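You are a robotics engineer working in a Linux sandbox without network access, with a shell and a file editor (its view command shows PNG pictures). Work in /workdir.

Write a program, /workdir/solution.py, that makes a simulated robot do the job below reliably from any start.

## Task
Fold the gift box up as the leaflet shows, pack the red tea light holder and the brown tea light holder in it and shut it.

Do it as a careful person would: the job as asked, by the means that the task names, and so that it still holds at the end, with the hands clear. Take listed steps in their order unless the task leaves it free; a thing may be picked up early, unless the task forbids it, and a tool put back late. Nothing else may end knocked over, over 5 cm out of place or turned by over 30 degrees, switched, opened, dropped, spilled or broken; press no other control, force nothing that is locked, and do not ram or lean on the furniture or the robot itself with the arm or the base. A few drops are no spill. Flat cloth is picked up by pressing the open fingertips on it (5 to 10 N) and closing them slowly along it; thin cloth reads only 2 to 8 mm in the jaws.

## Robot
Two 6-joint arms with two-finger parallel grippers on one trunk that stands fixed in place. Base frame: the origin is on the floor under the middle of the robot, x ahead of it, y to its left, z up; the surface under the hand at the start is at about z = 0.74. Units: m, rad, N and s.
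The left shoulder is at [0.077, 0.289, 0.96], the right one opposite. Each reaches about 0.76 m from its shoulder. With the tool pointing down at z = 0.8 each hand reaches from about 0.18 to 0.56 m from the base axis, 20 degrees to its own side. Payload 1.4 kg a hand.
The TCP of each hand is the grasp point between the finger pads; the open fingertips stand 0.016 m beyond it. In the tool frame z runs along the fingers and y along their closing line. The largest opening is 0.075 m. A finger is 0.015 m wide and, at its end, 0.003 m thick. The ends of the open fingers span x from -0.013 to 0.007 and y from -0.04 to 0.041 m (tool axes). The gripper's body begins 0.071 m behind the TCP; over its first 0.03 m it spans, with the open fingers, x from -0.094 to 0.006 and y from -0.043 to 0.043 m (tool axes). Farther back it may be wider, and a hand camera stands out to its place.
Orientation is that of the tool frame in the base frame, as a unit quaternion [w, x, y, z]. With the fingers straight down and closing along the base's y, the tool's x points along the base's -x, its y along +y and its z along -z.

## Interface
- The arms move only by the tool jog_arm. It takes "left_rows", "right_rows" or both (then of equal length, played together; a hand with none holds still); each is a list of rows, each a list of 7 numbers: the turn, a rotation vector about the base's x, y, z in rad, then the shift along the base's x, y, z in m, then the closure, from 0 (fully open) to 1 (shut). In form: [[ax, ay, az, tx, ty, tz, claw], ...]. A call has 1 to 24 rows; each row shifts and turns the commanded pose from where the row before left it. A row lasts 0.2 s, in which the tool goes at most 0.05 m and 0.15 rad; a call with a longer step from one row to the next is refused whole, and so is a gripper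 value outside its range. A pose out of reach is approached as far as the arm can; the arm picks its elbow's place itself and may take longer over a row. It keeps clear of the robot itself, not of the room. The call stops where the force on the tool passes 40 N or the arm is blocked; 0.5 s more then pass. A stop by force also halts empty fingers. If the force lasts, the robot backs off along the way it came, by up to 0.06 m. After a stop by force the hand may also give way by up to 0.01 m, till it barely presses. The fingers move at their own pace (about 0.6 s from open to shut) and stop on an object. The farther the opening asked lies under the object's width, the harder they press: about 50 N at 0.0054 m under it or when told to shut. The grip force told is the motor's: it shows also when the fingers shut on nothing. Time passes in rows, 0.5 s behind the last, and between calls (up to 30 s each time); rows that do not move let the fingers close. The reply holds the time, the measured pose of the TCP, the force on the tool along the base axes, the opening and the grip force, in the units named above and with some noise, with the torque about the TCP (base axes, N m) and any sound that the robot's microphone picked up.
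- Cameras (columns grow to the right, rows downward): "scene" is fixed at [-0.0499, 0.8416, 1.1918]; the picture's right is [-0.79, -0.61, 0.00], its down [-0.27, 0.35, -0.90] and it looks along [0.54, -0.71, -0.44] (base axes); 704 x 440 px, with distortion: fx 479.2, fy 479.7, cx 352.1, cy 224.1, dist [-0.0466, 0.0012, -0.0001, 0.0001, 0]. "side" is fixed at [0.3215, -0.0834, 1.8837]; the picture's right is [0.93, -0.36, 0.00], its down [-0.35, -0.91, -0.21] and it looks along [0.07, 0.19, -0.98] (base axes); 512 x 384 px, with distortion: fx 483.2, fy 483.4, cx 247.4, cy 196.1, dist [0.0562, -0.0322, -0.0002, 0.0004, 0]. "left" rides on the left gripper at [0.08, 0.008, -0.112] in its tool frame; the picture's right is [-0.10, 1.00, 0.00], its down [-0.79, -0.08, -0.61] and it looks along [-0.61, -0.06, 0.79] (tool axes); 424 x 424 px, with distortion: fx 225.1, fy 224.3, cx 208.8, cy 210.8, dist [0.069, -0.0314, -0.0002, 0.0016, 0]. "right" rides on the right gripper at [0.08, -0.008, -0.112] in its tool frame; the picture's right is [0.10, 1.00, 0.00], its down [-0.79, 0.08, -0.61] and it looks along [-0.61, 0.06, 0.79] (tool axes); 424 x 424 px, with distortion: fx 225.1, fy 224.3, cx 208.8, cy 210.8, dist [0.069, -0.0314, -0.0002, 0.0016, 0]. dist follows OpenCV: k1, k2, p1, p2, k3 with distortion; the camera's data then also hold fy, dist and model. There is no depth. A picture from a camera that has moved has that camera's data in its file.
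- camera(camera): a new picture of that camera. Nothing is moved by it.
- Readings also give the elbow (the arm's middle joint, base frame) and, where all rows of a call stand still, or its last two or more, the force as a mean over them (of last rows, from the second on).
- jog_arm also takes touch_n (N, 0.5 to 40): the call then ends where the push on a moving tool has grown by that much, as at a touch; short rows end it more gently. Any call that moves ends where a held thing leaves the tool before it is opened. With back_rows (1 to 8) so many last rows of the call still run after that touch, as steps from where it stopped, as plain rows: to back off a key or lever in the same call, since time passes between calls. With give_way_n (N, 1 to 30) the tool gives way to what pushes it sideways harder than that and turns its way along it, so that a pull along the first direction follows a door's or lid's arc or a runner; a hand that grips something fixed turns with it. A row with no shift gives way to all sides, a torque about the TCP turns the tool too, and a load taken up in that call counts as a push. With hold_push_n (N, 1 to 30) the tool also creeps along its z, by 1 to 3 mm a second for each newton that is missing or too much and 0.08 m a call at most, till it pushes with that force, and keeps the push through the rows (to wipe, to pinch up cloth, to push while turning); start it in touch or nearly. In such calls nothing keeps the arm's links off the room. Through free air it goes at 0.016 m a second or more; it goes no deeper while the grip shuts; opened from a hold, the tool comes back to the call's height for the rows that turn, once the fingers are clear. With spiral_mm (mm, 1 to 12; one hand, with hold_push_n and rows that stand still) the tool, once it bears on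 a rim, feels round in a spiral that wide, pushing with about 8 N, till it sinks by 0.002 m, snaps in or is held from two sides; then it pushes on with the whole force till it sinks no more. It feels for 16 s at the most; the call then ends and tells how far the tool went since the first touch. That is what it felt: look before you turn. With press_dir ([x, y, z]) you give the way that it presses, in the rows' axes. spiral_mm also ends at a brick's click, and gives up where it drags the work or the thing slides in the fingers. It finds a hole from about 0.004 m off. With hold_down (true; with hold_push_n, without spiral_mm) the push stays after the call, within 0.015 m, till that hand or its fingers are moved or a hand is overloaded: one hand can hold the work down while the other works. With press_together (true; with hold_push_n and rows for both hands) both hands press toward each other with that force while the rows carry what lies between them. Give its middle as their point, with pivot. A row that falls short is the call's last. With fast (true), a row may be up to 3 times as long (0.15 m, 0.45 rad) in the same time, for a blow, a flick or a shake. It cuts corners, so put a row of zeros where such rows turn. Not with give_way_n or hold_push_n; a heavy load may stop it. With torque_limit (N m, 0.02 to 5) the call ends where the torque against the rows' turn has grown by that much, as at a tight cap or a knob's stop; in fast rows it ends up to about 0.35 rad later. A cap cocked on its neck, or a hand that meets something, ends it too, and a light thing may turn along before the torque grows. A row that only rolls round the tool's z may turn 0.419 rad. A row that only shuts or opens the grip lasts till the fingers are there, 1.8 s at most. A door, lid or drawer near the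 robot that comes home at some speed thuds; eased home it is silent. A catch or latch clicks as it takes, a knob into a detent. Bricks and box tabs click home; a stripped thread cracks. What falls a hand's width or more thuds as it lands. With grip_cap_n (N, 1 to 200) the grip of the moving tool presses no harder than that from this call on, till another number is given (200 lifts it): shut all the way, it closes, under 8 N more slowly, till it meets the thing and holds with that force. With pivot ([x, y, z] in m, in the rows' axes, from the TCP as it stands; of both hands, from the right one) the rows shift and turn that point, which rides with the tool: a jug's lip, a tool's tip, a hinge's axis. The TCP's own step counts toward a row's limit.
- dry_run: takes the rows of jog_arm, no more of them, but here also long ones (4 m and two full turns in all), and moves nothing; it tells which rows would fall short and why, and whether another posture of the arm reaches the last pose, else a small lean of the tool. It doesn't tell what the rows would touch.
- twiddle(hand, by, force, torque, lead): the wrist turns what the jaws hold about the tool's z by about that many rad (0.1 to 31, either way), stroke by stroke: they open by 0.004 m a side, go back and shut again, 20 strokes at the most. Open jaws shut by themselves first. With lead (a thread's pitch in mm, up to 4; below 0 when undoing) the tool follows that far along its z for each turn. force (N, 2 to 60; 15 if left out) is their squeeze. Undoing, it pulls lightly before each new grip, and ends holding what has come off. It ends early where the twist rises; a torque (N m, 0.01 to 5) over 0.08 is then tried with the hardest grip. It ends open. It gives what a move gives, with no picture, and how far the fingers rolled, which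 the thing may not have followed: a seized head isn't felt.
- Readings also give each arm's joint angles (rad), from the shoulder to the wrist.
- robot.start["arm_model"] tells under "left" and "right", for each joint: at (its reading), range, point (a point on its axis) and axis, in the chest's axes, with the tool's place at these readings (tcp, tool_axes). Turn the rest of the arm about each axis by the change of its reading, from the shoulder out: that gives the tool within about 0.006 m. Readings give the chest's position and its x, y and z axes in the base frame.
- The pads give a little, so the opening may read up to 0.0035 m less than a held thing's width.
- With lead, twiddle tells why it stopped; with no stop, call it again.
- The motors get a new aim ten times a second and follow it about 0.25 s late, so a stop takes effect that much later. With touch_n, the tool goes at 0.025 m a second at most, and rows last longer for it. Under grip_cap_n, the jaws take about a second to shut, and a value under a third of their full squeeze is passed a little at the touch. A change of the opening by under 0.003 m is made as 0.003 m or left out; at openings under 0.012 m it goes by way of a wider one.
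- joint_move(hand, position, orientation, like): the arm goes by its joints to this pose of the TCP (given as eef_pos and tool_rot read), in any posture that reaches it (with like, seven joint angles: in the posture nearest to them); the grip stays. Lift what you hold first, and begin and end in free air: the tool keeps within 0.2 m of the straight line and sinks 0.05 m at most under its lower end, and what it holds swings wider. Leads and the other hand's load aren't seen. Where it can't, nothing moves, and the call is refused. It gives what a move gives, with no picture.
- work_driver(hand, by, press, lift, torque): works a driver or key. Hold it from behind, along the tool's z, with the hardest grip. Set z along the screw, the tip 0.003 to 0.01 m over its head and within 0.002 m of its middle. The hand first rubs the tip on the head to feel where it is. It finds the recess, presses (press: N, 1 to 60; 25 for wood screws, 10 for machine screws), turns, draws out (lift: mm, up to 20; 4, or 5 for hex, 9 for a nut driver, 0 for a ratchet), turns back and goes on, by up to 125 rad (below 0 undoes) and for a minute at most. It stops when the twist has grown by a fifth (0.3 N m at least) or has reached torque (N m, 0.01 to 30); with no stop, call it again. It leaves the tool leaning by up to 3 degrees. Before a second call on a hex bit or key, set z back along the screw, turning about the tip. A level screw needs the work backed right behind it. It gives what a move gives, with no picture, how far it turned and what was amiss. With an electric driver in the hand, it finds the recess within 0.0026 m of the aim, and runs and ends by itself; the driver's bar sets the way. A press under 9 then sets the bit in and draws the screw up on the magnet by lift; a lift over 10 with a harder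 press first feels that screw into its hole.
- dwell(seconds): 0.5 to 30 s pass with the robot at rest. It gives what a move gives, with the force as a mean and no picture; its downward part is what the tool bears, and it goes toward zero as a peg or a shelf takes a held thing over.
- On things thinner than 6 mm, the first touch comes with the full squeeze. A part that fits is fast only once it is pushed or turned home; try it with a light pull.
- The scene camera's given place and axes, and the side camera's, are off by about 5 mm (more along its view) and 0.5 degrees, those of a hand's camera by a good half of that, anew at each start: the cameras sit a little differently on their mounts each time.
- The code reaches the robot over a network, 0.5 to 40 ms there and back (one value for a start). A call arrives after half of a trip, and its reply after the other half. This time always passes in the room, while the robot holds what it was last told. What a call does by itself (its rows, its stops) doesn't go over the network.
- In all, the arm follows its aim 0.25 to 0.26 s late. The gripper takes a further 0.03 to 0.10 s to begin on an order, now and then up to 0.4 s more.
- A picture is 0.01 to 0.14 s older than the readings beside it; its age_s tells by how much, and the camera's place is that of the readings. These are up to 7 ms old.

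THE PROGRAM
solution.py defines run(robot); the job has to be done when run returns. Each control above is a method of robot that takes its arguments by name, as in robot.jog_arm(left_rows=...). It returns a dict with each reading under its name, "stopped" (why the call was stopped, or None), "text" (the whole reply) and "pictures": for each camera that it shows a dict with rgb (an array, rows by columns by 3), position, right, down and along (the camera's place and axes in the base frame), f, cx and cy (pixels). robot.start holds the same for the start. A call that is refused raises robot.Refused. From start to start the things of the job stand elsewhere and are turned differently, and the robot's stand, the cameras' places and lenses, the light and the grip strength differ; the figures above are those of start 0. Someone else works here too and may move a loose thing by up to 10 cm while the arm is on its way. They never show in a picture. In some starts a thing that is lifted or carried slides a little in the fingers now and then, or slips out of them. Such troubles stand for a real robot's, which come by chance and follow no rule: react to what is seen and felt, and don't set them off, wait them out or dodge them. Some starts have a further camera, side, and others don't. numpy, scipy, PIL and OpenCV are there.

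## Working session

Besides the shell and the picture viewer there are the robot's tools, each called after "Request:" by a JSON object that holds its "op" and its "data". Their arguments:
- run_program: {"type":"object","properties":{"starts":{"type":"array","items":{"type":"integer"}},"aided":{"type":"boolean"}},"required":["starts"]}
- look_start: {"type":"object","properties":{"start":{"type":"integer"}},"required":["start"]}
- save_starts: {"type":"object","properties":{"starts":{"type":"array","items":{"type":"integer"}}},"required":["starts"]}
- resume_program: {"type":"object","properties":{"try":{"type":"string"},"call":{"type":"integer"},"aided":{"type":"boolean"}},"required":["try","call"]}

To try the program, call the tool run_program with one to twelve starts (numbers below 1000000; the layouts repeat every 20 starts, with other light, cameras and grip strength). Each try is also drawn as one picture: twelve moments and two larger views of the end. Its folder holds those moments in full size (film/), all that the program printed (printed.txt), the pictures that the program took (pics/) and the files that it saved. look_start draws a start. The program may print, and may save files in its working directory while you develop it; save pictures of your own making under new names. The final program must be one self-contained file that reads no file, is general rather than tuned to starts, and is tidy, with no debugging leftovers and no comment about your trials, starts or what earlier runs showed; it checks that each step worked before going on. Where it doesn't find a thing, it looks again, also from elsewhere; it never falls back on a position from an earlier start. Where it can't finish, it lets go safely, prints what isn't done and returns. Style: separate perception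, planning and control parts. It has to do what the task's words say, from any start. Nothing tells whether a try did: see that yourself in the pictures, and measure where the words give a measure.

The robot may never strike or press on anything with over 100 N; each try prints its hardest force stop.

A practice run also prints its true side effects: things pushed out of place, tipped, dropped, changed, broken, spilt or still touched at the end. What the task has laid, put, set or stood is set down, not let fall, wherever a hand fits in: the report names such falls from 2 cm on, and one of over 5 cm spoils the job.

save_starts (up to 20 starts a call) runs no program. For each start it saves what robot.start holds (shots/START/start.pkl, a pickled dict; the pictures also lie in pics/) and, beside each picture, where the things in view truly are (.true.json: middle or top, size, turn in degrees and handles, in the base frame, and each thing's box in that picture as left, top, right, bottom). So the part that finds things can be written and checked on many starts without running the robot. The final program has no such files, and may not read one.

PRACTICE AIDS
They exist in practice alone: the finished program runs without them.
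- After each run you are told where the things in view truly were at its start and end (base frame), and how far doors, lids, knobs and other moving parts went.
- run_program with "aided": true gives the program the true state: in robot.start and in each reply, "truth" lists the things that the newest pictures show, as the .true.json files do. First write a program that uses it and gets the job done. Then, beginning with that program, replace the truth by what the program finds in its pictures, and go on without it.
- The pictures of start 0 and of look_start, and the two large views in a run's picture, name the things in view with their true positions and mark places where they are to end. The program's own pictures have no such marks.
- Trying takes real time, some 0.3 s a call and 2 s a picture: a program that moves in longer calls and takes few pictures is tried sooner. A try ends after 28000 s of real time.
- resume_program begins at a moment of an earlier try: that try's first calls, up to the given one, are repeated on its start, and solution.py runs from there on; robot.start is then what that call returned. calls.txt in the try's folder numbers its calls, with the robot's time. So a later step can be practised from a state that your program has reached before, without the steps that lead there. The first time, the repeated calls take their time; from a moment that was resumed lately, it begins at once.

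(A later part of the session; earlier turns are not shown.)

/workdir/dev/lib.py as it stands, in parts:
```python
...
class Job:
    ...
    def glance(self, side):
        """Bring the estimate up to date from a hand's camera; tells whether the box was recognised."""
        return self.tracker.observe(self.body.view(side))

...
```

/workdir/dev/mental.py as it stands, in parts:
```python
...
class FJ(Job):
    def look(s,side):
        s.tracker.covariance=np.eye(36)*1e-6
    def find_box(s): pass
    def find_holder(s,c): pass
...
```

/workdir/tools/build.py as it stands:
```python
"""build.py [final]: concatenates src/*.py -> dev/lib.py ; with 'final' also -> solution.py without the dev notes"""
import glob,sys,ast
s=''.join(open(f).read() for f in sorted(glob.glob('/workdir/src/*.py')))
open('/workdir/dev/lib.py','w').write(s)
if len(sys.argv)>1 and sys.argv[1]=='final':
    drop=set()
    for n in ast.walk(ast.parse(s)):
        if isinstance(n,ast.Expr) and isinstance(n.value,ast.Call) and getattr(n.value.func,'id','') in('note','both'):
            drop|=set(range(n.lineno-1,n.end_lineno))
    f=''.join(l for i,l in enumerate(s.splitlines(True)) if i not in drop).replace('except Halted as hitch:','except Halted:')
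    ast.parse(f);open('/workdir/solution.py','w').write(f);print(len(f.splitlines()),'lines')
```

```bash
cd /workdir && cat src/70_job.py
```

```text
# ======================================================================================
# The job
# ======================================================================================

def rest_angle(reached, held):
    """Where a crease comes to rest after having been bent to an angle and held there for a while."""
    return reached - (10 + 0.4 * reached) * (0.76 + 0.26 * np.exp(-held / 15))


# Angles, each with its spread, at which panels stand when the box is in a certain state.
FRONT_LOCKED = {"front wall": (89, 1.5), "wall top": (83, 1.5), "inner wall": (96, 1.5), "near side": (89, 2),
                "far side": (89, 2), "near front ear": (88, 3), "far front ear": (88, 3)}
LID_SHUT = {"back wall": (88, 2), "lid": (91, 3), "flap": (89, 2)}
LID_SPRUNG = {"back wall": (55, 7), "lid": (55, 12), "flap": (60, 6)}


class Job:
    """The steps of the job, each repeated until the cameras bear it out."""

    def __init__(self, robot):
        self.body = Body(robot)
        self.tracker, self.planner, self.room = self.body.tracker, self.body.planner, self.body.planner.room
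        self.holders = {}
        self.eyes = []
        self.guesses = [{}]

    # ---- keeping track ---------------------------------------------------------------

    def survey(self):
        """Find the blank, the holders and all else on the table, and learn the arms' reading errors."""
        body, tracker, views = self.body, self.tracker, []
        for side, way in (("right", -1), ("left", 1)):
            for x, y in ((250, 60), (480, 60), (480, 340), (250, 420), (380, 540)):
                with suppress(Halted):
                    views.append(body.view_of((x, way * y, TABLE), [side]))
        for view in views:
            body.place_view(view)
        tracker.expect_box(frame(origin=(340, 100, 0)), 30, 6)
        tracker.expect_box(search_box(views, tracker.panel_poses(), 300, np.arange(-180, 180, 6)) @ tracker.box, 30, 6)
        showing = sorted((view for view in views if view.card.sum() > 4000), key=lambda view: -view.card.sum())
        if sum(tracker.observe(view, search=70) for view in showing) < 2:
            raise Unfinished("the blank was not found")
        for view in views:
            body.place_view(view)
        seen = [holder for view in views for holder in find_holders(view, np.array([400, -50, TABLE]), 400)]
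        for holder in sorted(seen, key=lambda holder: holder.clarity):
            self.holders[holder.colour] = holder
        self.room.survey(views, tracker.panel_poses(), list(self.holders.values()))
        note("survey", *map(len, body.mount_shifts.values()), self.room.front, *[holder.foot for holder in self.holders.values()])

    def glance(self, side):
        """Bring the estimate up to date from a hand's camera; tells whether the box was recognised."""
        return self.tracker.observe(self.body.view(side))

    def look(self, side):
        """As glance, but halts unless the box is seen about where it was."""
        before = self.tracker.box
        if not self.glance(side):
            raise Halted("the box was not recognised")
        if np.linalg.norm(self.tracker.box[:3, 3] - before[:3, 3]) > 20:
            raise Halted("the box has moved")

    def find_box(self):
        """Search for the box from above, from one place after another, and see which guess at its state holds."""
        tracker = self.tracker
        tracker.loosen(40, 12, [name for name in BLANK.names[1:] if tracker.angle(name) > 5], 3)
        for shift in ((0, 0, 0), (60, -60, 0), (-60, 60, 0), (60, 90, 0), (-60, -90, 0)):
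            with suppress(Halted):
                view = self.body.view_of(tracker.box[:3, 3] + shift, distances=(380, 430, 330))
                if tracker.observe_either(view, self.guesses, search=130):
                    self.guesses, self.eyes = [{}], []
                    return
            tracker.loosen(0, 0, BLANK.names[1:], 4)
        raise Unfinished("the box was lost from sight")

    def inspect(self, *names):
        """Look at some panels from a place that suits them."""
        body = self.body
        plan = inspection_plan(self.planner, names, body.lenses, {side: body.pose(side) for side in SIDES}, self.eyes)
        if plan.side is None:
            raise Halted("no place to look from")
        body.park(other(plan.side))
        body.travel(plan.side, plan.work.aims[0])
        self.eyes.append(place(plan.work.aims[0].pose, CAMERA))
        if not self.glance(plan.side):
            self.find_box()

    def review(self, *names):
        """Look at panels that have just been moved, from other places too if their angles stay in doubt."""
        self.eyes = []
        for _ in range(3):
            self.inspect(*names)
            if self.tracker.doubt(names[0]) < 3:
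                break

    def measure(self, name):
        """Look at a panel from further places until the views together leave no doubt about its angle."""
        for _ in range(3):
            if name in self.tracker.unsure:
                self.inspect(name)
        return self.tracker.angle(name)

    def persist(self, done, attempt, tries):
        """Repeat an attempt until it is done, starting afresh after any hitch."""
        for left in range(tries, -1, -1):
            try:
                if done():
                    return
                if left:
                    attempt()
            except Halted as hitch:
                note("HITCH", hitch)
                for side in SIDES:
                    self.body.let_go(side)
                self.find_box()
        raise Unfinished(f"{tries} attempts have failed")

    def check_grip(self, side):
        if not 1.2 < self.body.opening(side) < 14:
            raise Halted("the jaws missed the card")

    # ---- making room -----------------------------------------------------------------

    def site(self, name):
        return BLANK.crease_frame(self.tracker.panel_poses(), name)

    def slide(self, motion, plan):
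        """Take the box by a wall and slide it over the table."""
        body, tracker, side, pinch = self.body, self.tracker, plan.side, plan.work.choice
        goal = motion @ tracker.box
        note("slide", side, pinch, goal[:2, 3], np.degrees(np.arctan2(goal[1, 0], goal[0, 0])), plan.merit)
        body.park(other(side))
        body.travel(side, plan.work.aims[0])
        self.look(side)
        body.settle(side, pinch.aim(tracker, 34).raised(35))
        body.settle(side, pinch.aim(tracker, 34), 8)
        held, motion = pinch.aim(tracker, 0), goal @ inverse(tracker.box)
        free = pinch.aim(tracker, 34).moved(motion)
        body.move(side, [held] * 6, grip=30)
        self.check_grip(side)
        aims = [held.raised(2).moved(part) for part in part_way(tracker.box, motion, np.linspace(0, 1, 9))]
        tracker.expect_box(goal, 6, 4)
        body.move(side, aims, 14)
        body.glide(side, [free, free, free, free.raised(60)], 12)
        self.review("floor")

    def clear_way(self, ways, to_beat):
        """Carry holders aside if a step would then have more room; tells whether one was in the way."""
        planner, cleared = self.planner, False
        self.room.furnish([])
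        move = (np.eye(4),) if planner.choose(*ways()).merit > max(to_beat, 0.5) else relocation(planner, *ways(), to_beat)
        for holder in self.loose_holders() if move else ():
            if distances_from_box(self.tracker, [holder.foot], move[0])[0] < 50:
                self.room.furnish(self.others(holder.colour))
                spots = [(foot, max(110 - apart, 0) / 200 + np.linalg.norm(foot - holder.foot) / 1500)
                         for foot, apart in table_spots(planner, move[0])]
                plan = carry_plan(planner, holder.foot, sorted(spots, key=lambda spot: spot[1])[:40])
                if plan.side:
                    self.carry_holder(holder.colour, plan)
                    self.find_holder(holder.colour)
                    cleared = True
        self.room.furnish(self.loose_holders())
        return cleared

    def arrange(self, ways, ample=0.5):
        """Plan a step, after making more room for it if need be: by sliding the box, or by moving holders."""
        plan = self.planner.choose(*ways())
        for _ in range(4):
            if plan.merit >= ample:
                break
            move = relocation(self.planner, *ways(), max(plan.merit + 0.15, -1))
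            best = move[1].merit if move else plan.merit
            if best >= ample or not self.clear_way(ways, max(best + 0.2, -1)):
                if not move:
                    break
                self.slide(*move)
            plan = self.planner.choose(*ways())
        if plan.side is None:
            raise Unfinished("the arms have no room")
        note("plan", plan.side, plan.merit, plan.work.choice, plan.help and (plan.help.choice or place(inverse(self.tracker.box) @ plan.help.aims[1].pose, Z * TIP_Z)))
        return plan

    def take_up(self, plan):
        """Pin the blank down with the helping hand and bring the working one into place."""
        body, side, before = self.body, other(plan.side), self.tracker.box
        body.travel(side, plan.help.aims[0])
        self.look(side)
        aim = plan.help.aims[1].moved(self.tracker.box @ inverse(before))
        body.settle(side, aim.raised(10))
        body.move(side, [replace(aim, force=-3 * Z)], 5)
        body.move(side, [aim], 9)
        body.travel(plan.side, plan.work.aims[0], make_way=False)
        self.look(plan.side)

    def unpin(self, side):
        self.body.glide(side, [self.body.here(side).raised(25)], 12)

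    # ---- folding with one hand -------------------------------------------------------

    def bend(self, name):
        return self.tracker.angle(name) + self.tracker.angle("inner wall") * (name == "wall top")

    def stroke(self, side, name, stroke, goal, hold):
        """Swing a panel towards an angle with one hand and let it go again; tells how far it went, if it did."""
        body, tracker, site, start = self.body, self.tracker, self.site(name), self.bend(name)
        inset, roll, angle, held = stroke.inset(start), stroke.first_roll(start), start, 0
        steep, press = start > stroke.STEEP, stroke.press
        touch = stroke.aim(site, inset, roll, OPEN, 3)
        try:
            body.glide(side, [stroke.aim(site, inset - 10, roll, OPEN).raised(h) for h in (60, 15)])
            body.settle(side, touch.raised(10))
            body.move(side, [touch], 5)
            body.move(side, [stroke.aim(site, inset, roll, OPEN, press)], 9)
            body.move(side, [stroke.aim(site, inset, roll, stroke.gap(inset, roll, start), press, 2,
                                        0 if steep else 6)], grip=16 if steep else 13)
            inset = -place(inverse(site) @ body.pose(side), fingertip(-stroke.flip, body.opening(side)))[0]
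            note("grip", inset, body.opening(side))
            aims = []
            for roll, angle in stroke.course(inset, start, goal):
                aims.append(stroke.aim(site, inset, roll, stroke.gap(inset, roll, angle), press,
                                       *((3, 1) if steep else (4, 6))))
            body.move(side, aims, 12, slips=2)
            note("top", angle, aims[-1].opening)
            held = hold if angle > goal - 1 else 12
            body.wait(held)
            body.move(side, [stroke.aim(site, inset, roll * 0.7, min(body.opening(side) + 25, OPEN), 12),
                             stroke.aim(site, inset, 0, OPEN, 8)], 12)
            body.glide(side, [stroke.aim(site, inset, 0, OPEN).raised(45)], 15)
            halted = False
        except Halted:
            body.let_go(side)
            halted = True
        tracker.expect_angle(name, max(rest_angle(angle, held), start) - start + tracker.angle(name), 10)
        tracker.loosen(4 + 8 * halted, 1.5 + 2 * halted, moving_with(name)[1:], 14 if angle > 110 and "side" in name else 1.5)
        self.review(name)
        return None if halted else angle

    def fold_up(self, name, low, goal, hold=25):
        """Crease a panel, by bending it towards a goal, until it rests at `low` degrees or more."""
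        body, plan, setbacks, press = self.body, Plan(), [], 20

        def attempt():
            nonlocal goal, plan, press
            if plan.side is None or not self.planner.still_fits(plan, name):
                plan = self.arrange(lambda: (stroke_options(self.planner, name, setbacks, press), None))
            body.park(other(plan.side))
            body.travel(plan.side, plan.work.choice.key_aims(self.site(name))[0])
            self.look(plan.side)
            start = self.bend(name)
            reached = self.stroke(plan.side, name, plan.work.choice, *((goal, hold) if start > 48 else (min(goal, 125), 3)))
            if reached and reached > goal - 1:
                goal += np.clip((low + 2 - self.bend(name)) / 0.7, 0, 7)
            elif self.bend(name) < start + (0.5 if reached else 5):
                setbacks.append(plan.work.choice)
                plan, press = Plan(), 20 if reached else max(press - 2, 16)

        def done():
            if self.bend(name) >= low - 4:
                self.measure(name)
            return self.bend(name) >= low

        self.persist(done, attempt, 28)

    # ---- folding with both hands -----------------------------------------------------

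    def twist(self, side, twist, hold):
        body, tracker = self.body, self.tracker
        poses, start = tracker.panel_poses(), tracker.angle(twist.name)
        rest = rest_angle(twist.limit, hold)
        body.settle(side, twist.aim(poses, start, 30).raised(25))
        body.settle(side, twist.aim(poses, start, 30), 8)
        body.move(side, [twist.aim(poses, start, 0)] * 7, grip=15)
        note("grip")
        self.check_grip(side)
        tracker.expect_angle(twist.name, (start + rest) / 2, 25)
        body.move(side, [twist.aim(poses, angle, 0) for angle in np.linspace(start, twist.limit, 16)], 12)
        note("turned", twist.limit)
        body.wait(hold)
        body.move(side, [twist.aim(poses, angle, 0) for angle in np.linspace(twist.limit, rest, 6)[1:]], 12)
        tracker.expect_angle(twist.name, rest, 8)
        tracker.loosen(1, 0.5, [BLANK.panels[twist.name].parent], 2)
        free = twist.aim(poses, rest, 22)
        body.glide(side, [free, free, free, free.raised(50)], 12)

    def fold_ear(self, name, low=78, high=90):
        tracker, hold = self.tracker, 15
        goal = brentq(lambda a: rest_angle(a, hold) - (low + high) / 2, 0, 200)
        spots = [(x, y, abs(y) / 1200) for x in (-50, 0, 50) for y in (-165, -105, -45, 45, 105, 180)]

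        def attempt():
            nonlocal goal
            plan = self.arrange(lambda: (twist_options(self.planner, name, goal), pin_options(self.planner, spots, 9)))
            twist = plan.work.choice
            self.take_up(plan)
            self.twist(plan.side, twist, hold * (twist.limit == goal))
            self.unpin(other(plan.side))
            self.review(name)
            if twist.limit == goal:
                goal += np.clip(((low + high) / 2 - tracker.angle(name)) / 0.7, 0, 12)

        def done():
            return self.measure(name) >= low

        self.persist(done, attempt, 6)

    def roll_over(self):
        """Stand the front wall up and fold the inner wall over the ears until its tabs click home."""
        body, tracker = self.body, self.tracker
        spots = [(x, y, y / 400) for x in (-35, 0, 35) for y in (20, 40, 58)]
        plan = self.arrange(lambda: (roll_over_options(self.planner), pin_options(self.planner, spots, 20)))
        side, fold = plan.side, plan.work.choice
        self.take_up(plan)
        site, start = self.site("front wall"), tracker.angle("front wall")
        first = fold.raising(site, start, back_off=10)
        body.settle(side, first.backed(30))
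        body.settle(side, first, 8)
        note("start")
        tracker.expect_angle("front wall", 45, 15)
        tracker.loosen(3, 1, ["wall top", "inner wall"], 8)
        for angle in [*np.linspace(start, 93, 7)[1:], 93]:
            body.servo({side: fold.raising(site, angle)}, 10, 4)
            note("raised", angle)
        for aim in fold.folding(site):
            body.servo({side: aim}, 11, 4, grip=40)
            note("fold")
        for opening in (26, 22, 20, 20, 20):
            body.move(side, [fold.aim(site, (HALF_CARD, 14), 0, opening, (-3, -8))] * 3, grip=60, slips=2)
            note("down")
            height = place(inverse(site) @ body.pose(side), Z * TIP_Z)[2]
            squeeze = fold.aim(site, (HALF_CARD, height), 0, 0.0, (-3, -2))
            body.move(side, [squeeze] * 6, slips=2)
            note("squeezed")
            body.move(side, [replace(squeeze, opening=max(body.opening(side) + 5, 15))] * 4)
            note("eased", body.clicks)
            if body.clicks >= 2:
                break
        free = fold.aim(site, (11, height), 0, 30)
        body.glide(side, [free, free, free.raised(70)], 12)
        self.unpin(other(side))
        tracker.loosen(0, 0, ["near front ear", "far front ear", "near side", "far side"], 4)
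        tracker.expect_angles(FRONT_LOCKED if body.clicks else {})
        self.review("front wall", "inner wall")

    def front_locked(self):
        return self.body.clicks and self.bend("wall top") > 165 and self.tracker.angle("front wall") > 80

    def elevation(self):
        return self.tracker.angle("back wall") + self.tracker.angle("lid")

    def lift_lid(self, side, swing):
        body, tracker, start, rest = self.body, self.tracker, self.elevation(), 14
        body.settle(side, swing.lifting(tracker, start, 26).backed(32))
        body.settle(side, swing.lifting(tracker, start, 26), 8)
        body.move(side, [swing.lifting(tracker, start, 0)] * 6, grip=30)
        self.check_grip(side)
        up, down = ([swing.lifting(tracker, a, 0) for a in np.linspace(*ends)]
                    for ends in ((start, swing.LIFT, 8), (swing.LIFT, rest, 5)))
        free = swing.lifting(tracker, rest, 45)
        tracker.expect_angle("back wall", rest, 5)
        tracker.expect_angle("lid", 0, 3)
        body.move(side, up, 12)
        body.wait(4)
        note("lifted")
        body.move(side, down, 12)
        body.glide(side, [free, free, free, Aim(free.backed(50).pose, OPEN)], 12)
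        self.look(side)

    def push_lid_up(self, side, swing):
        body, tracker = self.body, self.tracker
        aims = swing.pushing(self.site("back wall"), self.elevation())
        body.glide(side, [aims[0].raised(75)])
        body.settle(side, aims[0], 12)
        tracker.expect_angle("back wall", 44, 10)
        tracker.expect_angle("lid", 8, 4)
        body.move(side, aims[1:], 10)
        note("pushed")
        body.wait(12)
        back = rotate(tracker.box[:3, :3], Y)
        body.glide(side, [aims[-1].moved(frame(origin=back * 175 - Z * 15)),
                          aims[-1].moved(frame(origin=back * 200 + Z * 50))], 14)

    def raise_back(self):
        tracker, planner = self.tracker, self.planner
        spots = [(x, y, abs(y + 20) / 300) for x in (-35, 0, 35) for y in (-35, -22, -10)]
        plan = self.arrange(lambda: (swing_options(planner), planner.rate_card_room(
            pin_options(planner, spots, 20, (0, 11, 22, 34)), poses=posed(tracker, back_wall=90, lid=14))), 0.3)
        self.take_up(plan)
        if self.elevation() < 9:
            self.lift_lid(plan.side, plan.work.choice)
        if self.elevation() >= 9:
            self.push_lid_up(plan.side, plan.work.choice)
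        self.unpin(other(plan.side))
        self.review("back wall", "lid")

    # ---- packing ---------------------------------------------------------------------

    def in_box(self, holder):
        x, y, _ = place(inverse(self.tracker.box), holder.foot)
        return abs(x) < 60 and abs(y) < 55

    def spot_holder(self, colour, view, reach):
        """Bring a holder's place up to date from a view; tells whether it is seen there."""
        near = self.holders[colour].foot if colour in self.holders else np.array([400, -100, TABLE])
        seen = [holder for holder in find_holders(view, near, reach) if holder.colour == colour]
        if seen:
            self.holders[colour] = min(seen, key=lambda holder: np.linalg.norm(holder.foot - near))
        return bool(seen)

    def find_holder(self, colour):
        """Look for a holder where it last was, then all over the table."""
        last = [self.holders[colour].foot] if colour in self.holders else []
        for target in last + [self.tracker.box[:3, 3]] + list(product((270, 500), (-150, -350, 100, 350), [TABLE])):
            with suppress(Halted):
                if self.spot_holder(colour, self.body.view_of(target, distances=(330, 380, 430)), 400):
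                    return
        raise Unfinished(f"the {colour} tea light holder was not found")

    def others(self, colour):
        return [holder for holder in self.holders.values() if holder.colour != colour]

    def loose_holders(self):
        return [holder for holder in self.holders.values() if not self.in_box(holder)]

    def carry_holder(self, colour, plan):
        """Pick a holder up and set it down as planned."""
        body, side, pick, put = self.body, plan.side, plan.work.choice, plan.help.choice
        note("carry", side, plan.merit, pick, put)
        body.park(other(side))
        box = self.tracker.box
        if self.in_box(Holder(colour, put.foot, 0)):
            body.travel(side, put.aim(OPEN).raised(put.HOVER))
            self.look(side)
            put.foot = place(self.tracker.box @ inverse(box), put.foot)
        body.travel(side, pick.aim(OPEN).raised(pick.HOVER))
        for height in (pick.HOVER, 35):
            body.settle(side, pick.aim(OPEN).raised(height))
            if not self.spot_holder(colour, body.view(side), 60):
                return
            note("holder", self.holders[colour].foot - pick.foot)
            if np.linalg.norm(self.holders[colour].foot - pick.foot) > 30:
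                return
            pick.foot = self.holders[colour].foot
        body.settle(side, pick.aim(OPEN).raised(25))
        body.move(side, [pick.aim(OPEN, 3)], 6)
        note("down")
        body.move(side, [pick.aim(40, 1)] * 6, grip=30)
        note("gripped")
        if not 2 * HOLDER_RADIUS - 6 < body.opening(side) < 2 * HOLDER_RADIUS + 3:
            return body.let_go(side)
        body.glide(side, [pick.aim(40).raised(pick.HOVER)], 15)
        body.travel(side, put.aim(40).raised(put.HOVER), make_way=False)
        body.settle(side, put.aim(40).raised(60))
        body.settle(side, put.aim(40).raised(12), 12)
        body.move(side, [put.aim(40, 4)], 5)
        note("set")
        self.holders[colour].foot = put.foot
        loose = put.aim(put.LOOSE)
        body.glide(side, [replace(loose, force=-2 * Z)] * 3 + [loose.raised(put.HOVER)], 12)

    def pack(self, colour):
        planner = self.planner

        def attempt():
            foot, others = self.holders[colour].foot, self.others(colour)
            self.room.furnish(others)
            inside = box_spots(self.tracker, others)
            plan = carry_plan(planner, foot, inside)
            if plan.merit < 0.3:
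                onward = [(spot, 1 - carry_plan(planner, spot, inside[::3]).merit)
                          for spot, _ in table_spots(planner)[:40:4]]
                relay = carry_plan(planner, foot, [spot for spot in onward if spot[1] < 1])
                plan = relay if relay.merit > plan.merit + 0.1 else plan
            if plan.side is None:
                raise Unfinished(f"the {colour} tea light holder is out of reach")
            self.carry_holder(colour, plan)

        def done():
            self.find_holder(colour)
            self.room.furnish(self.loose_holders())
            return self.in_box(self.holders[colour])

        self.persist(done, attempt, 7)

    # ---- shutting --------------------------------------------------------------------

    def gape(self):
        return 180 - self.elevation()

    def lower_lid(self, plan):
        """Swing the lid down until its flap stands just above the front wall."""
        body, tracker = self.body, self.tracker
        rear, front, straddle, tuck = plan.side, other(plan.side), plan.work.choice, plan.help.choice
        body.park(rear)
        body.travel(front, plan.help.aims[0])
        self.look(front)
        site = self.site("back wall")
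        body.settle(front, tuck.stop(site, 0, 10), 10)
        body.move(front, [tuck.stop(site)])
        body.travel(rear, straddle.behind(site, tracker), make_way=False)
        self.look(rear)
        site = self.site("back wall")
        tracker.expect_angle("back wall", 60, 10)
        tracker.expect_angle("lid", 50, 15)
        for gape in (110, 90, 75, 60, 45, 35, 28):
            body.move_together({front: [tuck.stop(site, 2)], rear: [straddle.on_lid(site, gape, 3)]}, 10)
            both("gape", gape)
        body.wait(8)
        backing = straddle.on_lid(site, 21, 2, 0.0)
        body.move(rear, [replace(backing, opening=backing.opening - 6)] * 3)
        both("backed")
        body.glide(front, [body.here(front).backed(25), tuck.on_flap(site, 25, 60, 0, 22)], 12)
        tracker.expect_angle("back wall", 88, 2)
        tracker.expect_angle("lid", 70, 5)
        tracker.loosen(4, 1.5, ["flap"], 2)
        self.glance(front)
        for _ in range(3):
            if 19 < self.gape() < 24:
                break
            lift = np.clip(21.5 - self.gape(), -10, 10)
            body.move(rear, [body.holding[rear].moved(frame(origin=Z * lift))] * 2)
            both("trimmed", lift)
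            tracker.expect_angle("lid", tracker.angle("lid") - lift, 3)
            tracker.loosen(1, 0.3, ["back wall"], 1)
            self.glance(front)

    def tuck_flap(self, plan):
        """Push the flap in over the front wall and lower the lid after it."""
        body, tracker, rear, front, tuck = self.body, self.tracker, plan.side, other(plan.side), plan.help.choice
        site, gape = self.site("back wall"), self.gape()
        hold = replace(body.here(rear), point=plan.work.aims[-1].point)
        body.settle(front, tuck.on_flap(site, gape, 60, 0, 6), 8)
        for angle in (70, 85, 100, 112, 112):
            body.servo({rear: hold, front: tuck.on_flap(site, gape - 1, angle)}, 6)
            both("push", gape, angle)
        for share in (0.3, 0.6, 0.9, 1, 1):
            body.servo({rear: hold.raised(-share * (gape - 7)),
                        front: tuck.on_flap(site, gape - 1 - share * (gape - 17), 112 - 5 * share)}, 11)
            both("down", share)
        body.glide(front, [body.here(front).backed(12), tuck.on_flap(site, 25, 60, 0, 22)], 8)
        tracker.expect_angle("lid", 82, 4)
        tracker.expect_angle("flap", 90, 3)
        tracker.loosen(4, 1.5, ["back wall"], 2)
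        self.glance(front)

    def press_lid(self, plan):
        body, rear, front, tuck = self.body, plan.side, other(plan.side), plan.help.choice
        site = self.site("back wall")
        body.glide(front, [tuck.on_lid(site, 55), tuck.on_lid(site, 30)], 12)
        for height in (15, 5, 1, 1):
            body.servo({front: tuck.on_lid(site, height)}, 10)
            both("press", height)
        free = Aim(body.pose(rear), OPEN)
        body.glide(rear, [free, free, free.raised(70)])
        body.wait(15)
        both("held")
        body.glide(front, [body.here(front).raised(50)], 12)
        self.tracker.expect_angles(LID_SHUT)

    def shut(self):
        plan = self.arrange(lambda: (straddle_options(self.planner), tuck_options(self.planner)))
        self.guesses = [{}, LID_SPRUNG]
        self.lower_lid(plan)
        self.tuck_flap(plan)
        self.press_lid(plan)
        self.find_box()
        self.tracker.loosen(0, 0, ["lid"], 5)
        self.measure("lid")

    def steps(self):
        """The whole job: for each step what it achieves, and the action."""
        planner, persist = self.planner, self.persist
        yield "find the blank", self.survey
        for name in sorted(("near side", "far side"), key=lambda n: -planner.choose(stroke_options(planner, n)).merit):
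            yield f"fold the {name} up", partial(self.fold_up, name, 81, 146)
        for name in ("near front ear", "far front ear", "near back ear", "far back ear"):
            yield f"fold the {name} in", partial(self.fold_ear, name)
        yield "crease the wall top", partial(self.fold_up, "wall top", 80, 160)
        yield "fold the front wall up", partial(self.fold_up, "front wall", 28, 88)
        yield "lock the front wall", partial(persist, self.front_locked, self.roll_over, 4)
        for name in ("far wing", "near wing"):
            yield f"fold the {name} in", partial(self.fold_up, name, 91, 157)
        yield "fold the flap in", partial(self.fold_up, "flap", 58, 114, 5)
        yield "raise the back wall", partial(persist, lambda: self.elevation() > 38, self.raise_back, 4)
        for colour in ("red", "brown"):
            yield f"pack the {colour} tea light holder", partial(self.pack, colour)
        yield "shut the lid", partial(persist, lambda: self.gape() < 6, self.shut, 5)

    def withdraw(self):
        """Take both hands clear of everything."""
        for side in SIDES:
            self.body.let_go(side)
            with suppress(Halted):
                self.body.park(side)


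def run(robot):
    job = Job(robot)
    steps = job.steps()
    for what, action in steps:
        try:
            action()
        except (Unfinished, Halted, robot.Refused) as reason:
            print(f"Could not {what}: {reason}.")
            print("Also not done:", ", ".join(what for what, _ in steps) or "nothing")
            break
    else:
        print("The box is folded, packed and shut.")
    job.withdraw()
```

```bash
cd /workdir && export OMP_NUM_THREADS=1 OPENBLAS_NUM_THREADS=1 && python3 - <<'E'
s=open('dev/mental.py').read()
s=s.replace("""    def look(s,side):
        s.tracker.covariance=np.eye(36)*1e-6
    def find_box(s): pass""","""    def glance(s,side):
        s.tracker.covariance=np.eye(36)*1e-6;s.tracker.unsure=type(s.tracker.unsure)();return True
    def find_box(s): s.glance(0)""")
open('dev/mental.py','w').write(s)
E
python3 tools/build.py; (timeout 500 python3 dev/mental.py 7 10 > /tmp/m1.txt 2>&1 &) ; timeout 500 python3 dev/mental.py 4 12; sleep 5; cat /tmp/m1.txt; cat dev/whole.py; cat dev/harness.py
```

```text
4 (49s) S:l0.8 S:<r0.8 p0 [ 302. -420.]> <r0.5 p0 [ 502. -195.]> [l>348,-1,30] l1.0 E:r0.8 E:[r>312,-1,15] r0.8 E:[l>330,98,0] l0.9 E:l0.9 T:[l>330,98,15] r1.0 F:[l>348,32,15] r1.0 R:r0.7 W:l0.7 W:[l>366,197,0] l1.0 P:l0.9 B:[l>366,131,0] l0.4 H:<r0.9 p0 box> H:<r0.8 p-27 box> D:l0.9
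12 (38s) S:r1.0 S:[l>366,65,15] l1.0 E:r0.8 E:r0.8 E:l0.7 l0.9 E:l0.9 T:r1.0 F:r1.0 R:r0.7 W:l1.0 W:[l>366,32,-0] l1.0 P:l0.8 B:[l>402,-34,0] l0.5 H:<r1.0 p0 box> H:<r0.9 p0 box> D:l1.0
7 (54s) S:l0.7 S:<r0.6 p27 [ 227. -420.]> <r0.6 p0 [ 502. -195.]> [l>348,-1,30] l1.0 E:r0.8 E:[r>312,-1,15] r0.8 E:[l>330,98,0] l0.9 E:l0.9 T:[l>330,98,15] r1.0 F:[l>348,65,15] r1.0 R:r0.7 W:[l>348,-1,15] l1.0 W:[l>366,197,0] l1.0 P:l0.9 B:[l>366,131,0] l0.4 H:<r0.6 p14 box> H:<r0.9 p0 box> D:l0.9
import sys;sys.path.insert(0,'/workdir/dev')
from harness import *
@guarded
def run(robot):
    H.cheat=False
    drive(robot)
"""dev wrapper: logs calls, truth, overlays; checkpoints for resume"""
import pickle,time,traceback,os,sys
from viz import *
import lib
np.set_printoptions(precision=1,suppress=True,linewidth=200)
class Rec:
    def __init__(s,robot,n=0):
        s.robot=robot;s.start=robot.start;s.Refused=robot.Refused;s.n=n;s.truth={};s.box=None;s.extra=[];s.seen(robot.start)
    def seen(s,r):
        s.fresh=tangles(r.get('truth'));s.truth.update(s.fresh)
        for t in r.get('truth') or []:
            if t['name']=='gift box': s.box=(round(t['centre'][0]*1000),round(t['centre'][1]*1000),round(t['centre'][2]*1000)-741,t['yaw'],t['tilt'])
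        std={'stopped','text','clock','truth','pictures','chest position','chest axes','taken','arm_model'}
        s.extra+=[(s.n,k,v) for k,v in r.items() if k not in std and not k.startswith(('left_','right_')) and 'joints allow' not in k]
    def __getattr__(s,name):
        f=getattr(s.robot,name)
        def g(**k):
            s.n+=1;r=f(**k);s.seen(r);return r
        return g
class H:
    job=None;rec=None;out=None;last='left';looks=[];verbose=False;cheat=False
def p(*a): print(*a,file=H.out,flush=True)
def fmt(a): return f'{a:.1f}' if isinstance(a,(float,np.floating)) else str(a.round(1)) if isinstance(a,np.ndarray) else str(a)
def status():
    b=H.job.body;s=H.last;T=b.tracker;pt=getattr(H,'pt',fingertip(0,0.))
    M=inverse(T.box)@b.pose(s);F=T.box[:3,:3].T@b.force(s,pt);ex=H.rec.extra;H.rec.extra=[]
    return f"{s[0]} {fmt(place(M,pt))} F{F.round().astype(int)} f{np.linalg.norm(b.reply[s+'_wrist_force']):.0f} w{b.opening(s):.0f} | "+' '.join(f'{SH[k]}{v:.0f}'+'?'*(k not in H.rec.fresh) for k,v in H.rec.truth.items() if abs(v)>1.5 and (H.watch is None or SH[k] in H.watch))+(f' {ex}'[:150] if ex and 'stops so far' not in str(ex) and 'stopped' not in str(ex) else '')
H.watch=None
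def note(*w): p(H.rec.n,*map(fmt,w),'|',status())
lib.note=note
_move=Body.move_together
def move(self,paths,*a,**k):
    H.last=list(paths)[-1];H.pt=paths[H.last][-1].point;H.pts={**getattr(H,'pts',{}),**{s:v[-1].point for s,v in paths.items()}}
    self.__dict__.setdefault('clicks',0)
    try:_move(self,paths,*a,**k)
    except Halted as e: note('HALT',e);raise
    if H.verbose: note('.')
Body.move_together=move
_obs=Tracker.observe
def observe(self,view,search=0.):
    side,reading=view.side,view.reading
    before=(self.state.copy(),self.covariance.copy(),dict(self.correction));h0=inverse(self.box)@self.hand_pose(side,reading);vague=list(self.unsure)
    if H.cheat:
        for n,v in H.rec.fresh.items(): self.expect_angle(n,v,.5)
        if H.rec.box and np.hypot(*(self.state[:2]-H.rec.box[:2]))>28: search=max(search,50)
    ok=_obs(self,view,search);h1=inverse(self.box)@self.hand_pose(side,reading);H.last=side
    cv2.imwrite(f'look{H.rec.n:03d}.jpg',overlay(view,self.panel_poses()))
    tr=H.rec.truth
    H.looks.append((H.rec.n,side,view.data,np.packbits(view.usable),reading,view.mount,before,dict(tr),H.rec.box,search,np.median(H.job.body.table_colours[side],0),set(H.rec.fresh)))
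    e=np.r_[self.state[:2],np.degrees(self.state[2])]-np.array(H.rec.box or (0,)*5)[[0,1,3]]
    p(H.rec.n,'  look',side[0],f'q{self.quality:.2f}/{overlap(view,self.panel_poses()):.2f} j{(h1[:3,3]-h0[:3,3]).round().astype(int)}',' '.join(f'{SH[n]}={self.angle(n):.0f}{"~"*(n in self.unsure)}({tr.get(n,np.nan):.0f}{"?"*(n not in H.rec.fresh)})' for n in BLANK.names[1:] if n in vague or n in self.unsure or (n in H.rec.fresh and abs(self.angle(n)-tr[n])>4)),'err',e.round().astype(int))
    return ok
Tracker.observe=observe
def mark(tag):
    b=H.job.body;r=b.robot;b.robot=None;rep=b.reply;b.reply={k:v for k,v in rep.items() if k!='pictures'}
    b.tracker.recent=[];pickle.dump((H.job,H.rec.n,H.rec.truth),open(f'ck{H.rec.n}.pkl','wb'));b.robot=r;b.reply=rep
    p(H.rec.n,'=== MARK',tag,'t',round(rep['clock']),' '.join(f'{SH[k]}{v:.0f}' for k,v in H.rec.truth.items() if abs(v)>1.5),H.rec.box)
def begin(robot,ck=None):
    H.out=open('out.txt','w');H.rec=Rec(robot)
    if ck:
        H.job,H.rec.n,tr=pickle.load(open('/workdir/runs/'+ck,'rb'));H.job.body.robot=H.rec;H.job.body.__dict__.setdefault('holding',{});H.job.body.tracker.__dict__.setdefault('unsure',{});H.job.body.tracker.recent=[];H.job.__dict__.setdefault('guesses',[{}]);H.rec.truth={**tr,**H.rec.truth}
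    else: H.job=Job(H.rec)
    return H.job
def guarded(f):
    def run(robot):
        t=time.time()
        try: f(robot)
        except BaseException: p(traceback.format_exc()[-1500:])
        p('wall',round(time.time()-t),'clock',H.job.body.reply['clock'],'n',H.rec.n)
        pickle.dump(H.looks,open('looks.pkl','wb'))
    return run
def snap(cam='scene'): 
    r=H.rec.camera(camera=cam);cv2.imwrite(f'snap{H.rec.n:03d}.jpg',r['pictures'][cam]['rgb'][...,::-1])
def both(*w):
    b=H.job.body;T=b.tracker;x,y,_,yaw,tilt=H.rec.box;B=frame(spin(Z,yaw),(x,y,741.5));o=[]
    for s in SIDES:
        pt=H.pts.get(s,fingertip(0,0.));o.append(f"{s[0]}{place(inverse(B)@b.pose(s),pt).round().astype(int)} F{(B[:3,:3].T@b.force(s,pt)).round().astype(int)} w{b.opening(s):.0f}")
    p(H.rec.n,*map(fmt,w),*o,' '.join(f'{SH[k]}{v:.0f}'+'?'*(k not in H.rec.fresh) for k,v in H.rec.truth.items() if SH[k] in 'B D LW RW P'.split()),H.rec.box)
lib.both=both
TAGS='survey S1 S2 E1 E2 E3 E4 T F R W1 W2 P B H1 H2 D'.split()+['x']*9
def drive(robot,ck=None,first=None,last=None):
    j=ck if isinstance(ck,Job) else begin(robot,ck);on=first is None
    try:
        for tag,(_,step) in zip(TAGS,j.steps()):
            on=on or tag==first
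            if not on: continue
            step();mark(tag)
            if tag==last: break
    except (Unfinished,Halted) as e: p('UNFINISHED',e);mark('fail')
    snap()
    return j
```

```bash
cd /workdir && cat src/60_control.py
```

```text
# ======================================================================================
# Control
# ======================================================================================

class Halted(Exception):
    """The robot stopped a move or could not follow it."""


class Body:
    """Moves the arms to aims and takes pictures, keeping the tracker in step."""

    def __init__(self, robot):
        self.robot, self.reply = robot, robot.start
        self.arms = {side: Arm(robot.start["arm_model"][side], robot.start["chest position"]) for side in SIDES}
        self.tracker = Tracker(self.arms)
        self.planner = Planner(self.tracker)
        self.command = {side: self.read_pose(side) for side in SIDES}
        self.wanted_opening = {side: OPEN for side in SIDES}
        self.mount_shifts = {side: [] for side in SIDES}
        self.table_colours = {side: [] for side in SIDES}
        self.lenses = {}
        self.holding = {}
        self.clicks = 0

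    def read_pose(self, side):
        w, x, y, z = self.reply[side + "_tool_rot"]
        return frame(Rotation.from_quat([x, y, z, w]).as_matrix(), 1000 * np.array(self.reply[side + "_eef_pos"]))

    def reading(self, side):
        """The joint angles as read, less what the links give under the present load."""
        q, aimed = self.arms[side].solve(np.array([self.read_pose(side), self.command[side]]))
        if np.isnan(q).any():
            return np.array(self.reply[side + "_joint angles"])[Arm.JOINTS]
        return q - Arm.FLEX * np.nan_to_num(aimed - q)

    def opening(self, side):
        return 1000 * self.reply[side + "_gripper_width"]

    def pose(self, side):
        return self.tracker.hand_pose(side, self.reading(side))

    def here(self, side):
        return Aim(self.pose(side), self.wanted_opening[side])

    def force(self, side, point):
        """The force that a point of the tool exerts, judged by how far the joints trail their aim."""
        arm, q = self.arms[side], self.reading(side)
        torque = Arm.STIFFNESS * (arm.solve(self.command[side]) - q) / (1 + Arm.FLEX)
        weight = 1 / np.array([0.4, 0.7, 0.5, 0.06, 0.06, 0.08])
        leverage = arm.leverage(q, place(arm.pose(q), point))
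        return np.linalg.lstsq(leverage * weight[:, None], np.nan_to_num(torque) * weight, rcond=None)[0]

    def _rows(self, paths, step):
        """Rows that take each hand through its aims, in step with the other hand.

        Also gives the commanded poses before and after the rows, and the aim that each row is heading for.
        """
        goals = {side: self.arms[side].pose(self.planner.joints(side, aims)[1]) for side, aims in paths.items()}
        if np.isnan(list(goals.values())).any():
            raise Halted("an aim is out of reach")
        rows, commands, heading_for = {side: [] for side in paths}, {side: [self.command[side]] for side in paths}, []
        for k in range(len(next(iter(paths.values())))):
            ways = {side: way_between(commands[side][-1], goals[side][k]) for side in paths}
            count = 1 + int(max(max(np.linalg.norm(way[:3]) / 0.14, np.linalg.norm(way[3:]) / step)
                                for way in ways.values()))
            heading_for += [k] * count
            for side, aims in paths.items():
                start, opening = commands[side][-1], aims[k - 1].opening if k else self.wanted_opening[side]
                for share in np.arange(1, count + 1) / count:
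                    closure = np.clip(1 - (opening + share * (aims[k].opening - opening)) / OPEN, 0, 1)
                    rows[side].append(np.r_[ways[side] / np.repeat([count, 1000 * count], 3), closure].tolist())
                    commands[side].append(blend(start, goals[side][k], share))
        return rows, commands, heading_for

    def _fall_short(self, last_rows, report):
        """Work out where the commands stand after a row, given by its two ends, was not followed to its end."""
        short = 1000 * float((re.findall(r"short by ([\d.]+) m", report) or [0])[0])
        for side, (start, end) in last_rows.items():
            self.command[side] = blend(end, start, min(short / (np.linalg.norm(end[:3, 3] - start[:3, 3]) + 0.1), 1))

    def move_together(self, paths, step=8.0, grip=None, slips=0):
        """Take hands through their aims, by at most `step` a row, with the grip limited to `grip` newtons.

        Card that folds between the jaws feels like a thing slipping out; so many `slips` are passed over.
        """
        rows, commands, heading_for = self._rows(paths, step)
        options = {} if grip is None else {"grip_cap_n": grip}
        for first in range(0, len(heading_for), 24):
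            self.reply = self.robot.jog_arm(**{side + "_rows": rows[side][first:first + 24] for side in rows}, **options)
            self.clicks += self.reply.get("heard", "").count("click")
            trouble = self.reply["stopped"] or next((v for k, v in self.reply.items() if "reach" in k), "")
            row = min(first + int((re.findall(r"row (\d+)", trouble) or [24])[0]), len(heading_for)) - 1
            for side in paths:
                self.command[side], self.wanted_opening[side] = commands[side][row + 1], OPEN * (1 - rows[side][row][6])
            if self.reply["stopped"]:
                self.command = {side: self.read_pose(side) for side in SIDES}
            elif trouble:
                self._fall_short({side: commands[side][row:row + 2] for side in paths}, trouble)
            if slips and "left the tool" in trouble:
                note("slip", row)
                for side in set(self.holding) - set(paths):
                    self.move(side, [self.holding[side]])
                return self.move_together({side: aims[heading_for[row]:] for side, aims in paths.items()},
                                          step, grip, slips - 1)
            if trouble:
                raise Halted(trouble)
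        self.holding.update({side: aims[-1] for side, aims in paths.items()})

    def move(self, side, aims, step=8.0, grip=None, slips=0):
        self.move_together({side: aims}, step, grip, slips)

    def servo(self, aims, limit, step=6.0, grip=None):
        """Go to an aim with each hand, leading it by what it now trails, up to about `limit` newtons."""
        paths = {}
        for side, aim in aims.items():
            arm, reading = self.arms[side], self.reading(side)
            most = limit * np.linalg.norm(arm.leverage(reading, place(arm.pose(reading), aim.point)), axis=1)
            lead = np.clip(arm.solve(self.command[side]) - reading, -most / Arm.STIFFNESS, most / Arm.STIFFNESS)
            pose = self.tracker.hand_pose(side, self.tracker.joints_for(side, aim.pose)[1] + lead)
            paths[side] = [Aim(pose, aim.opening, point=aim.point)]
        self.move_together(paths, step, grip, slips=2)

    def glide(self, side, aims, step=20.0):
        """Move through free air; the next move then starts from where the hand has truly come to rest."""
        self.move(side, aims, step)
        self.command[side] = self.read_pose(side)
        del self.holding[side]

    def settle(self, side, aim, step=20.0):
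        """Go through free air to an aim and correct what the joints' friction leaves."""
        for _ in range(3):
            self.glide(side, [aim], step)
            if np.linalg.norm(place(self.pose(side), aim.point) - place(aim.pose, aim.point)) < 2.0:
                break

    def rise(self, side, ahead=0.0, height=75.0):
        """Lift a hand until its fingertips are that high above the table, first going so far away from the trunk."""
        here = self.here(side).moved(frame(origin=X * ahead))
        lowest = carry(here.pose, fingertip(np.array([-1, 1]), self.opening(side)))[:, 2].min()
        if ahead or lowest < TABLE + height - 8:
            self.glide(side, [here.raised(4)] * (ahead > 0) + [here.raised(max(TABLE + height - lowest, 4))])

    def _route(self, side, aim):
        second, arm = other(side), self.arms[other(side)]
        joints = np.array([self.reading(second), arm.solve(self.command[second])])
        spheres = arm.spheres(np.where(np.isnan(joints), joints[0], joints), self.opening(second))
        opening = max(aim.opening, self.opening(side))
        return self.planner.route(side, self.reading(side), aim, opening, spheres.reshape(-1, 3))

    def travel(self, side, aim, make_way=True):
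        """Go through free air to an aim, if need be after sending the other arm out of the way."""
        for attempt in range(3):
            try:
                self.rise(side, 15 * attempt)
                route, room = self._route(side, aim)
                if make_way and (room < 0.6 or attempt):
                    self.park(other(side))
                    route, room = self._route(side, aim)
                if room > 0:
                    return self.glide(side, route, 45.0)
            except Halted:
                pass
        raise Halted("no free way")

    def wait(self, seconds):
        if seconds >= 0.5:
            self.reply = self.robot.dwell(seconds=float(min(seconds, 30)))

    def place_view(self, view):
        """Give a view the best pose now known for it."""
        if self.mount_shifts[view.side]:
            view.mount = frame(origin=np.median(self.mount_shifts[view.side], 0)) @ view.given_mount
        view.pose = self.tracker.camera_pose(view)

    def view(self, side):
        """A new picture from a hand's camera."""
        picture, second = self.robot.camera(camera=side)["pictures"][side], other(side)
        view = HandView(picture, side, self.reading(side), self.read_pose(side))
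        shifts, colours = self.mount_shifts[side], self.table_colours[side]
        if self.opening(side) > OPEN - 0.5 and len(shifts) < 7 and self.pose(side)[2, 3] > TABLE + 50:
            shifts += [shift for shift in [mount_shift(view)] if shift is not None]
        self.place_view(view)
        view.hide_own_hand(self.opening(side))
        if side not in self.lenses:
            self.lenses[side] = deepcopy(view)
        true = self.reading(second) + self.tracker.state[Tracker.OFFSETS[second]]
        view.hide_spheres(self.arms[second].spheres(true, self.opening(second)), SPHERE_RADII)
        if len(colours) < 5:
            colours.append(view.table_colour())
        view.classify(np.median(colours, 0))
        return view

    def view_of(self, target, sides=SIDES, **where):
        """A picture of a point of the table from above."""
        options = self.planner.rate_card_room(viewing_options(np.array(target, float), **where), spare=2)
        plan = self.planner.choose(options, sides=sides)
        if plan.side is None:
            raise Halted("no place to look from")
        self.travel(plan.side, plan.work.aims[0])
        return self.view(plan.side)

    def park(self, side):
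        way = 1 if side == "left" else -1
        aim = tip_aim(np.eye(4), (235, way * 520, 925), spin(Z, way * 55 + 90) @ attitude(1), OPEN)
        if np.linalg.norm(aim.pose[:3, 3] - self.pose(side)[:3, 3]) > 30:
            self.travel(side, aim, make_way=False)

    def let_go(self, side):
        """Ease a hand off whatever it touches, open it a little and lift it clear."""
        for attempt in range(4):
            with suppress(Halted):
                loose = Aim(self.pose(side), min(max(self.opening(side) + 12, self.wanted_opening[side]), OPEN))
                self.glide(side, [loose] * 4 + [loose.backed(12)] * (attempt == 0), 8)
                self.rise(side, 10 * attempt)
                return self.glide(side, [Aim(self.pose(side), OPEN)] * 3)
```

```bash
cd /workdir && sleep 20; cat /tmp/m1.txt; cp dev/whole.py solution.py
```

```text
7 (54s) S:l0.7 S:<r0.6 p27 [ 227. -420.]> <r0.6 p0 [ 502. -195.]> [l>348,-1,30] l1.0 E:r0.8 E:[r>312,-1,15] r0.8 E:[l>330,98,0] l0.9 E:l0.9 T:[l>330,98,15] r1.0 F:[l>348,65,15] r1.0 R:r0.7 W:[l>348,-1,15] l1.0 W:[l>366,197,0] l1.0 P:l0.9 B:[l>366,131,0] l0.4 H:<r0.6 p14 box> H:<r0.9 p0 box> D:l0.9
10 (46s) S:l0.6 S:<r0.8 p0 [ 252. -370.]> <r0.5 p27 [ 327. -420.]> [l>348,32,30] l1.0 E:r0.8 E:r0.8 E:[l>330,98,0] l0.9 E:l0.9 T:[l>348,98,15] r1.0 F:r0.6 R:r0.7 W:[l>348,-1,15] l1.0 W:[l>294,263,-15] l1.0 P:l0.6 B:[l>366,131,-0] l0.4 H:<r0.9 p0 box> H:<r0.4 p14 box> D:l0.9
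```

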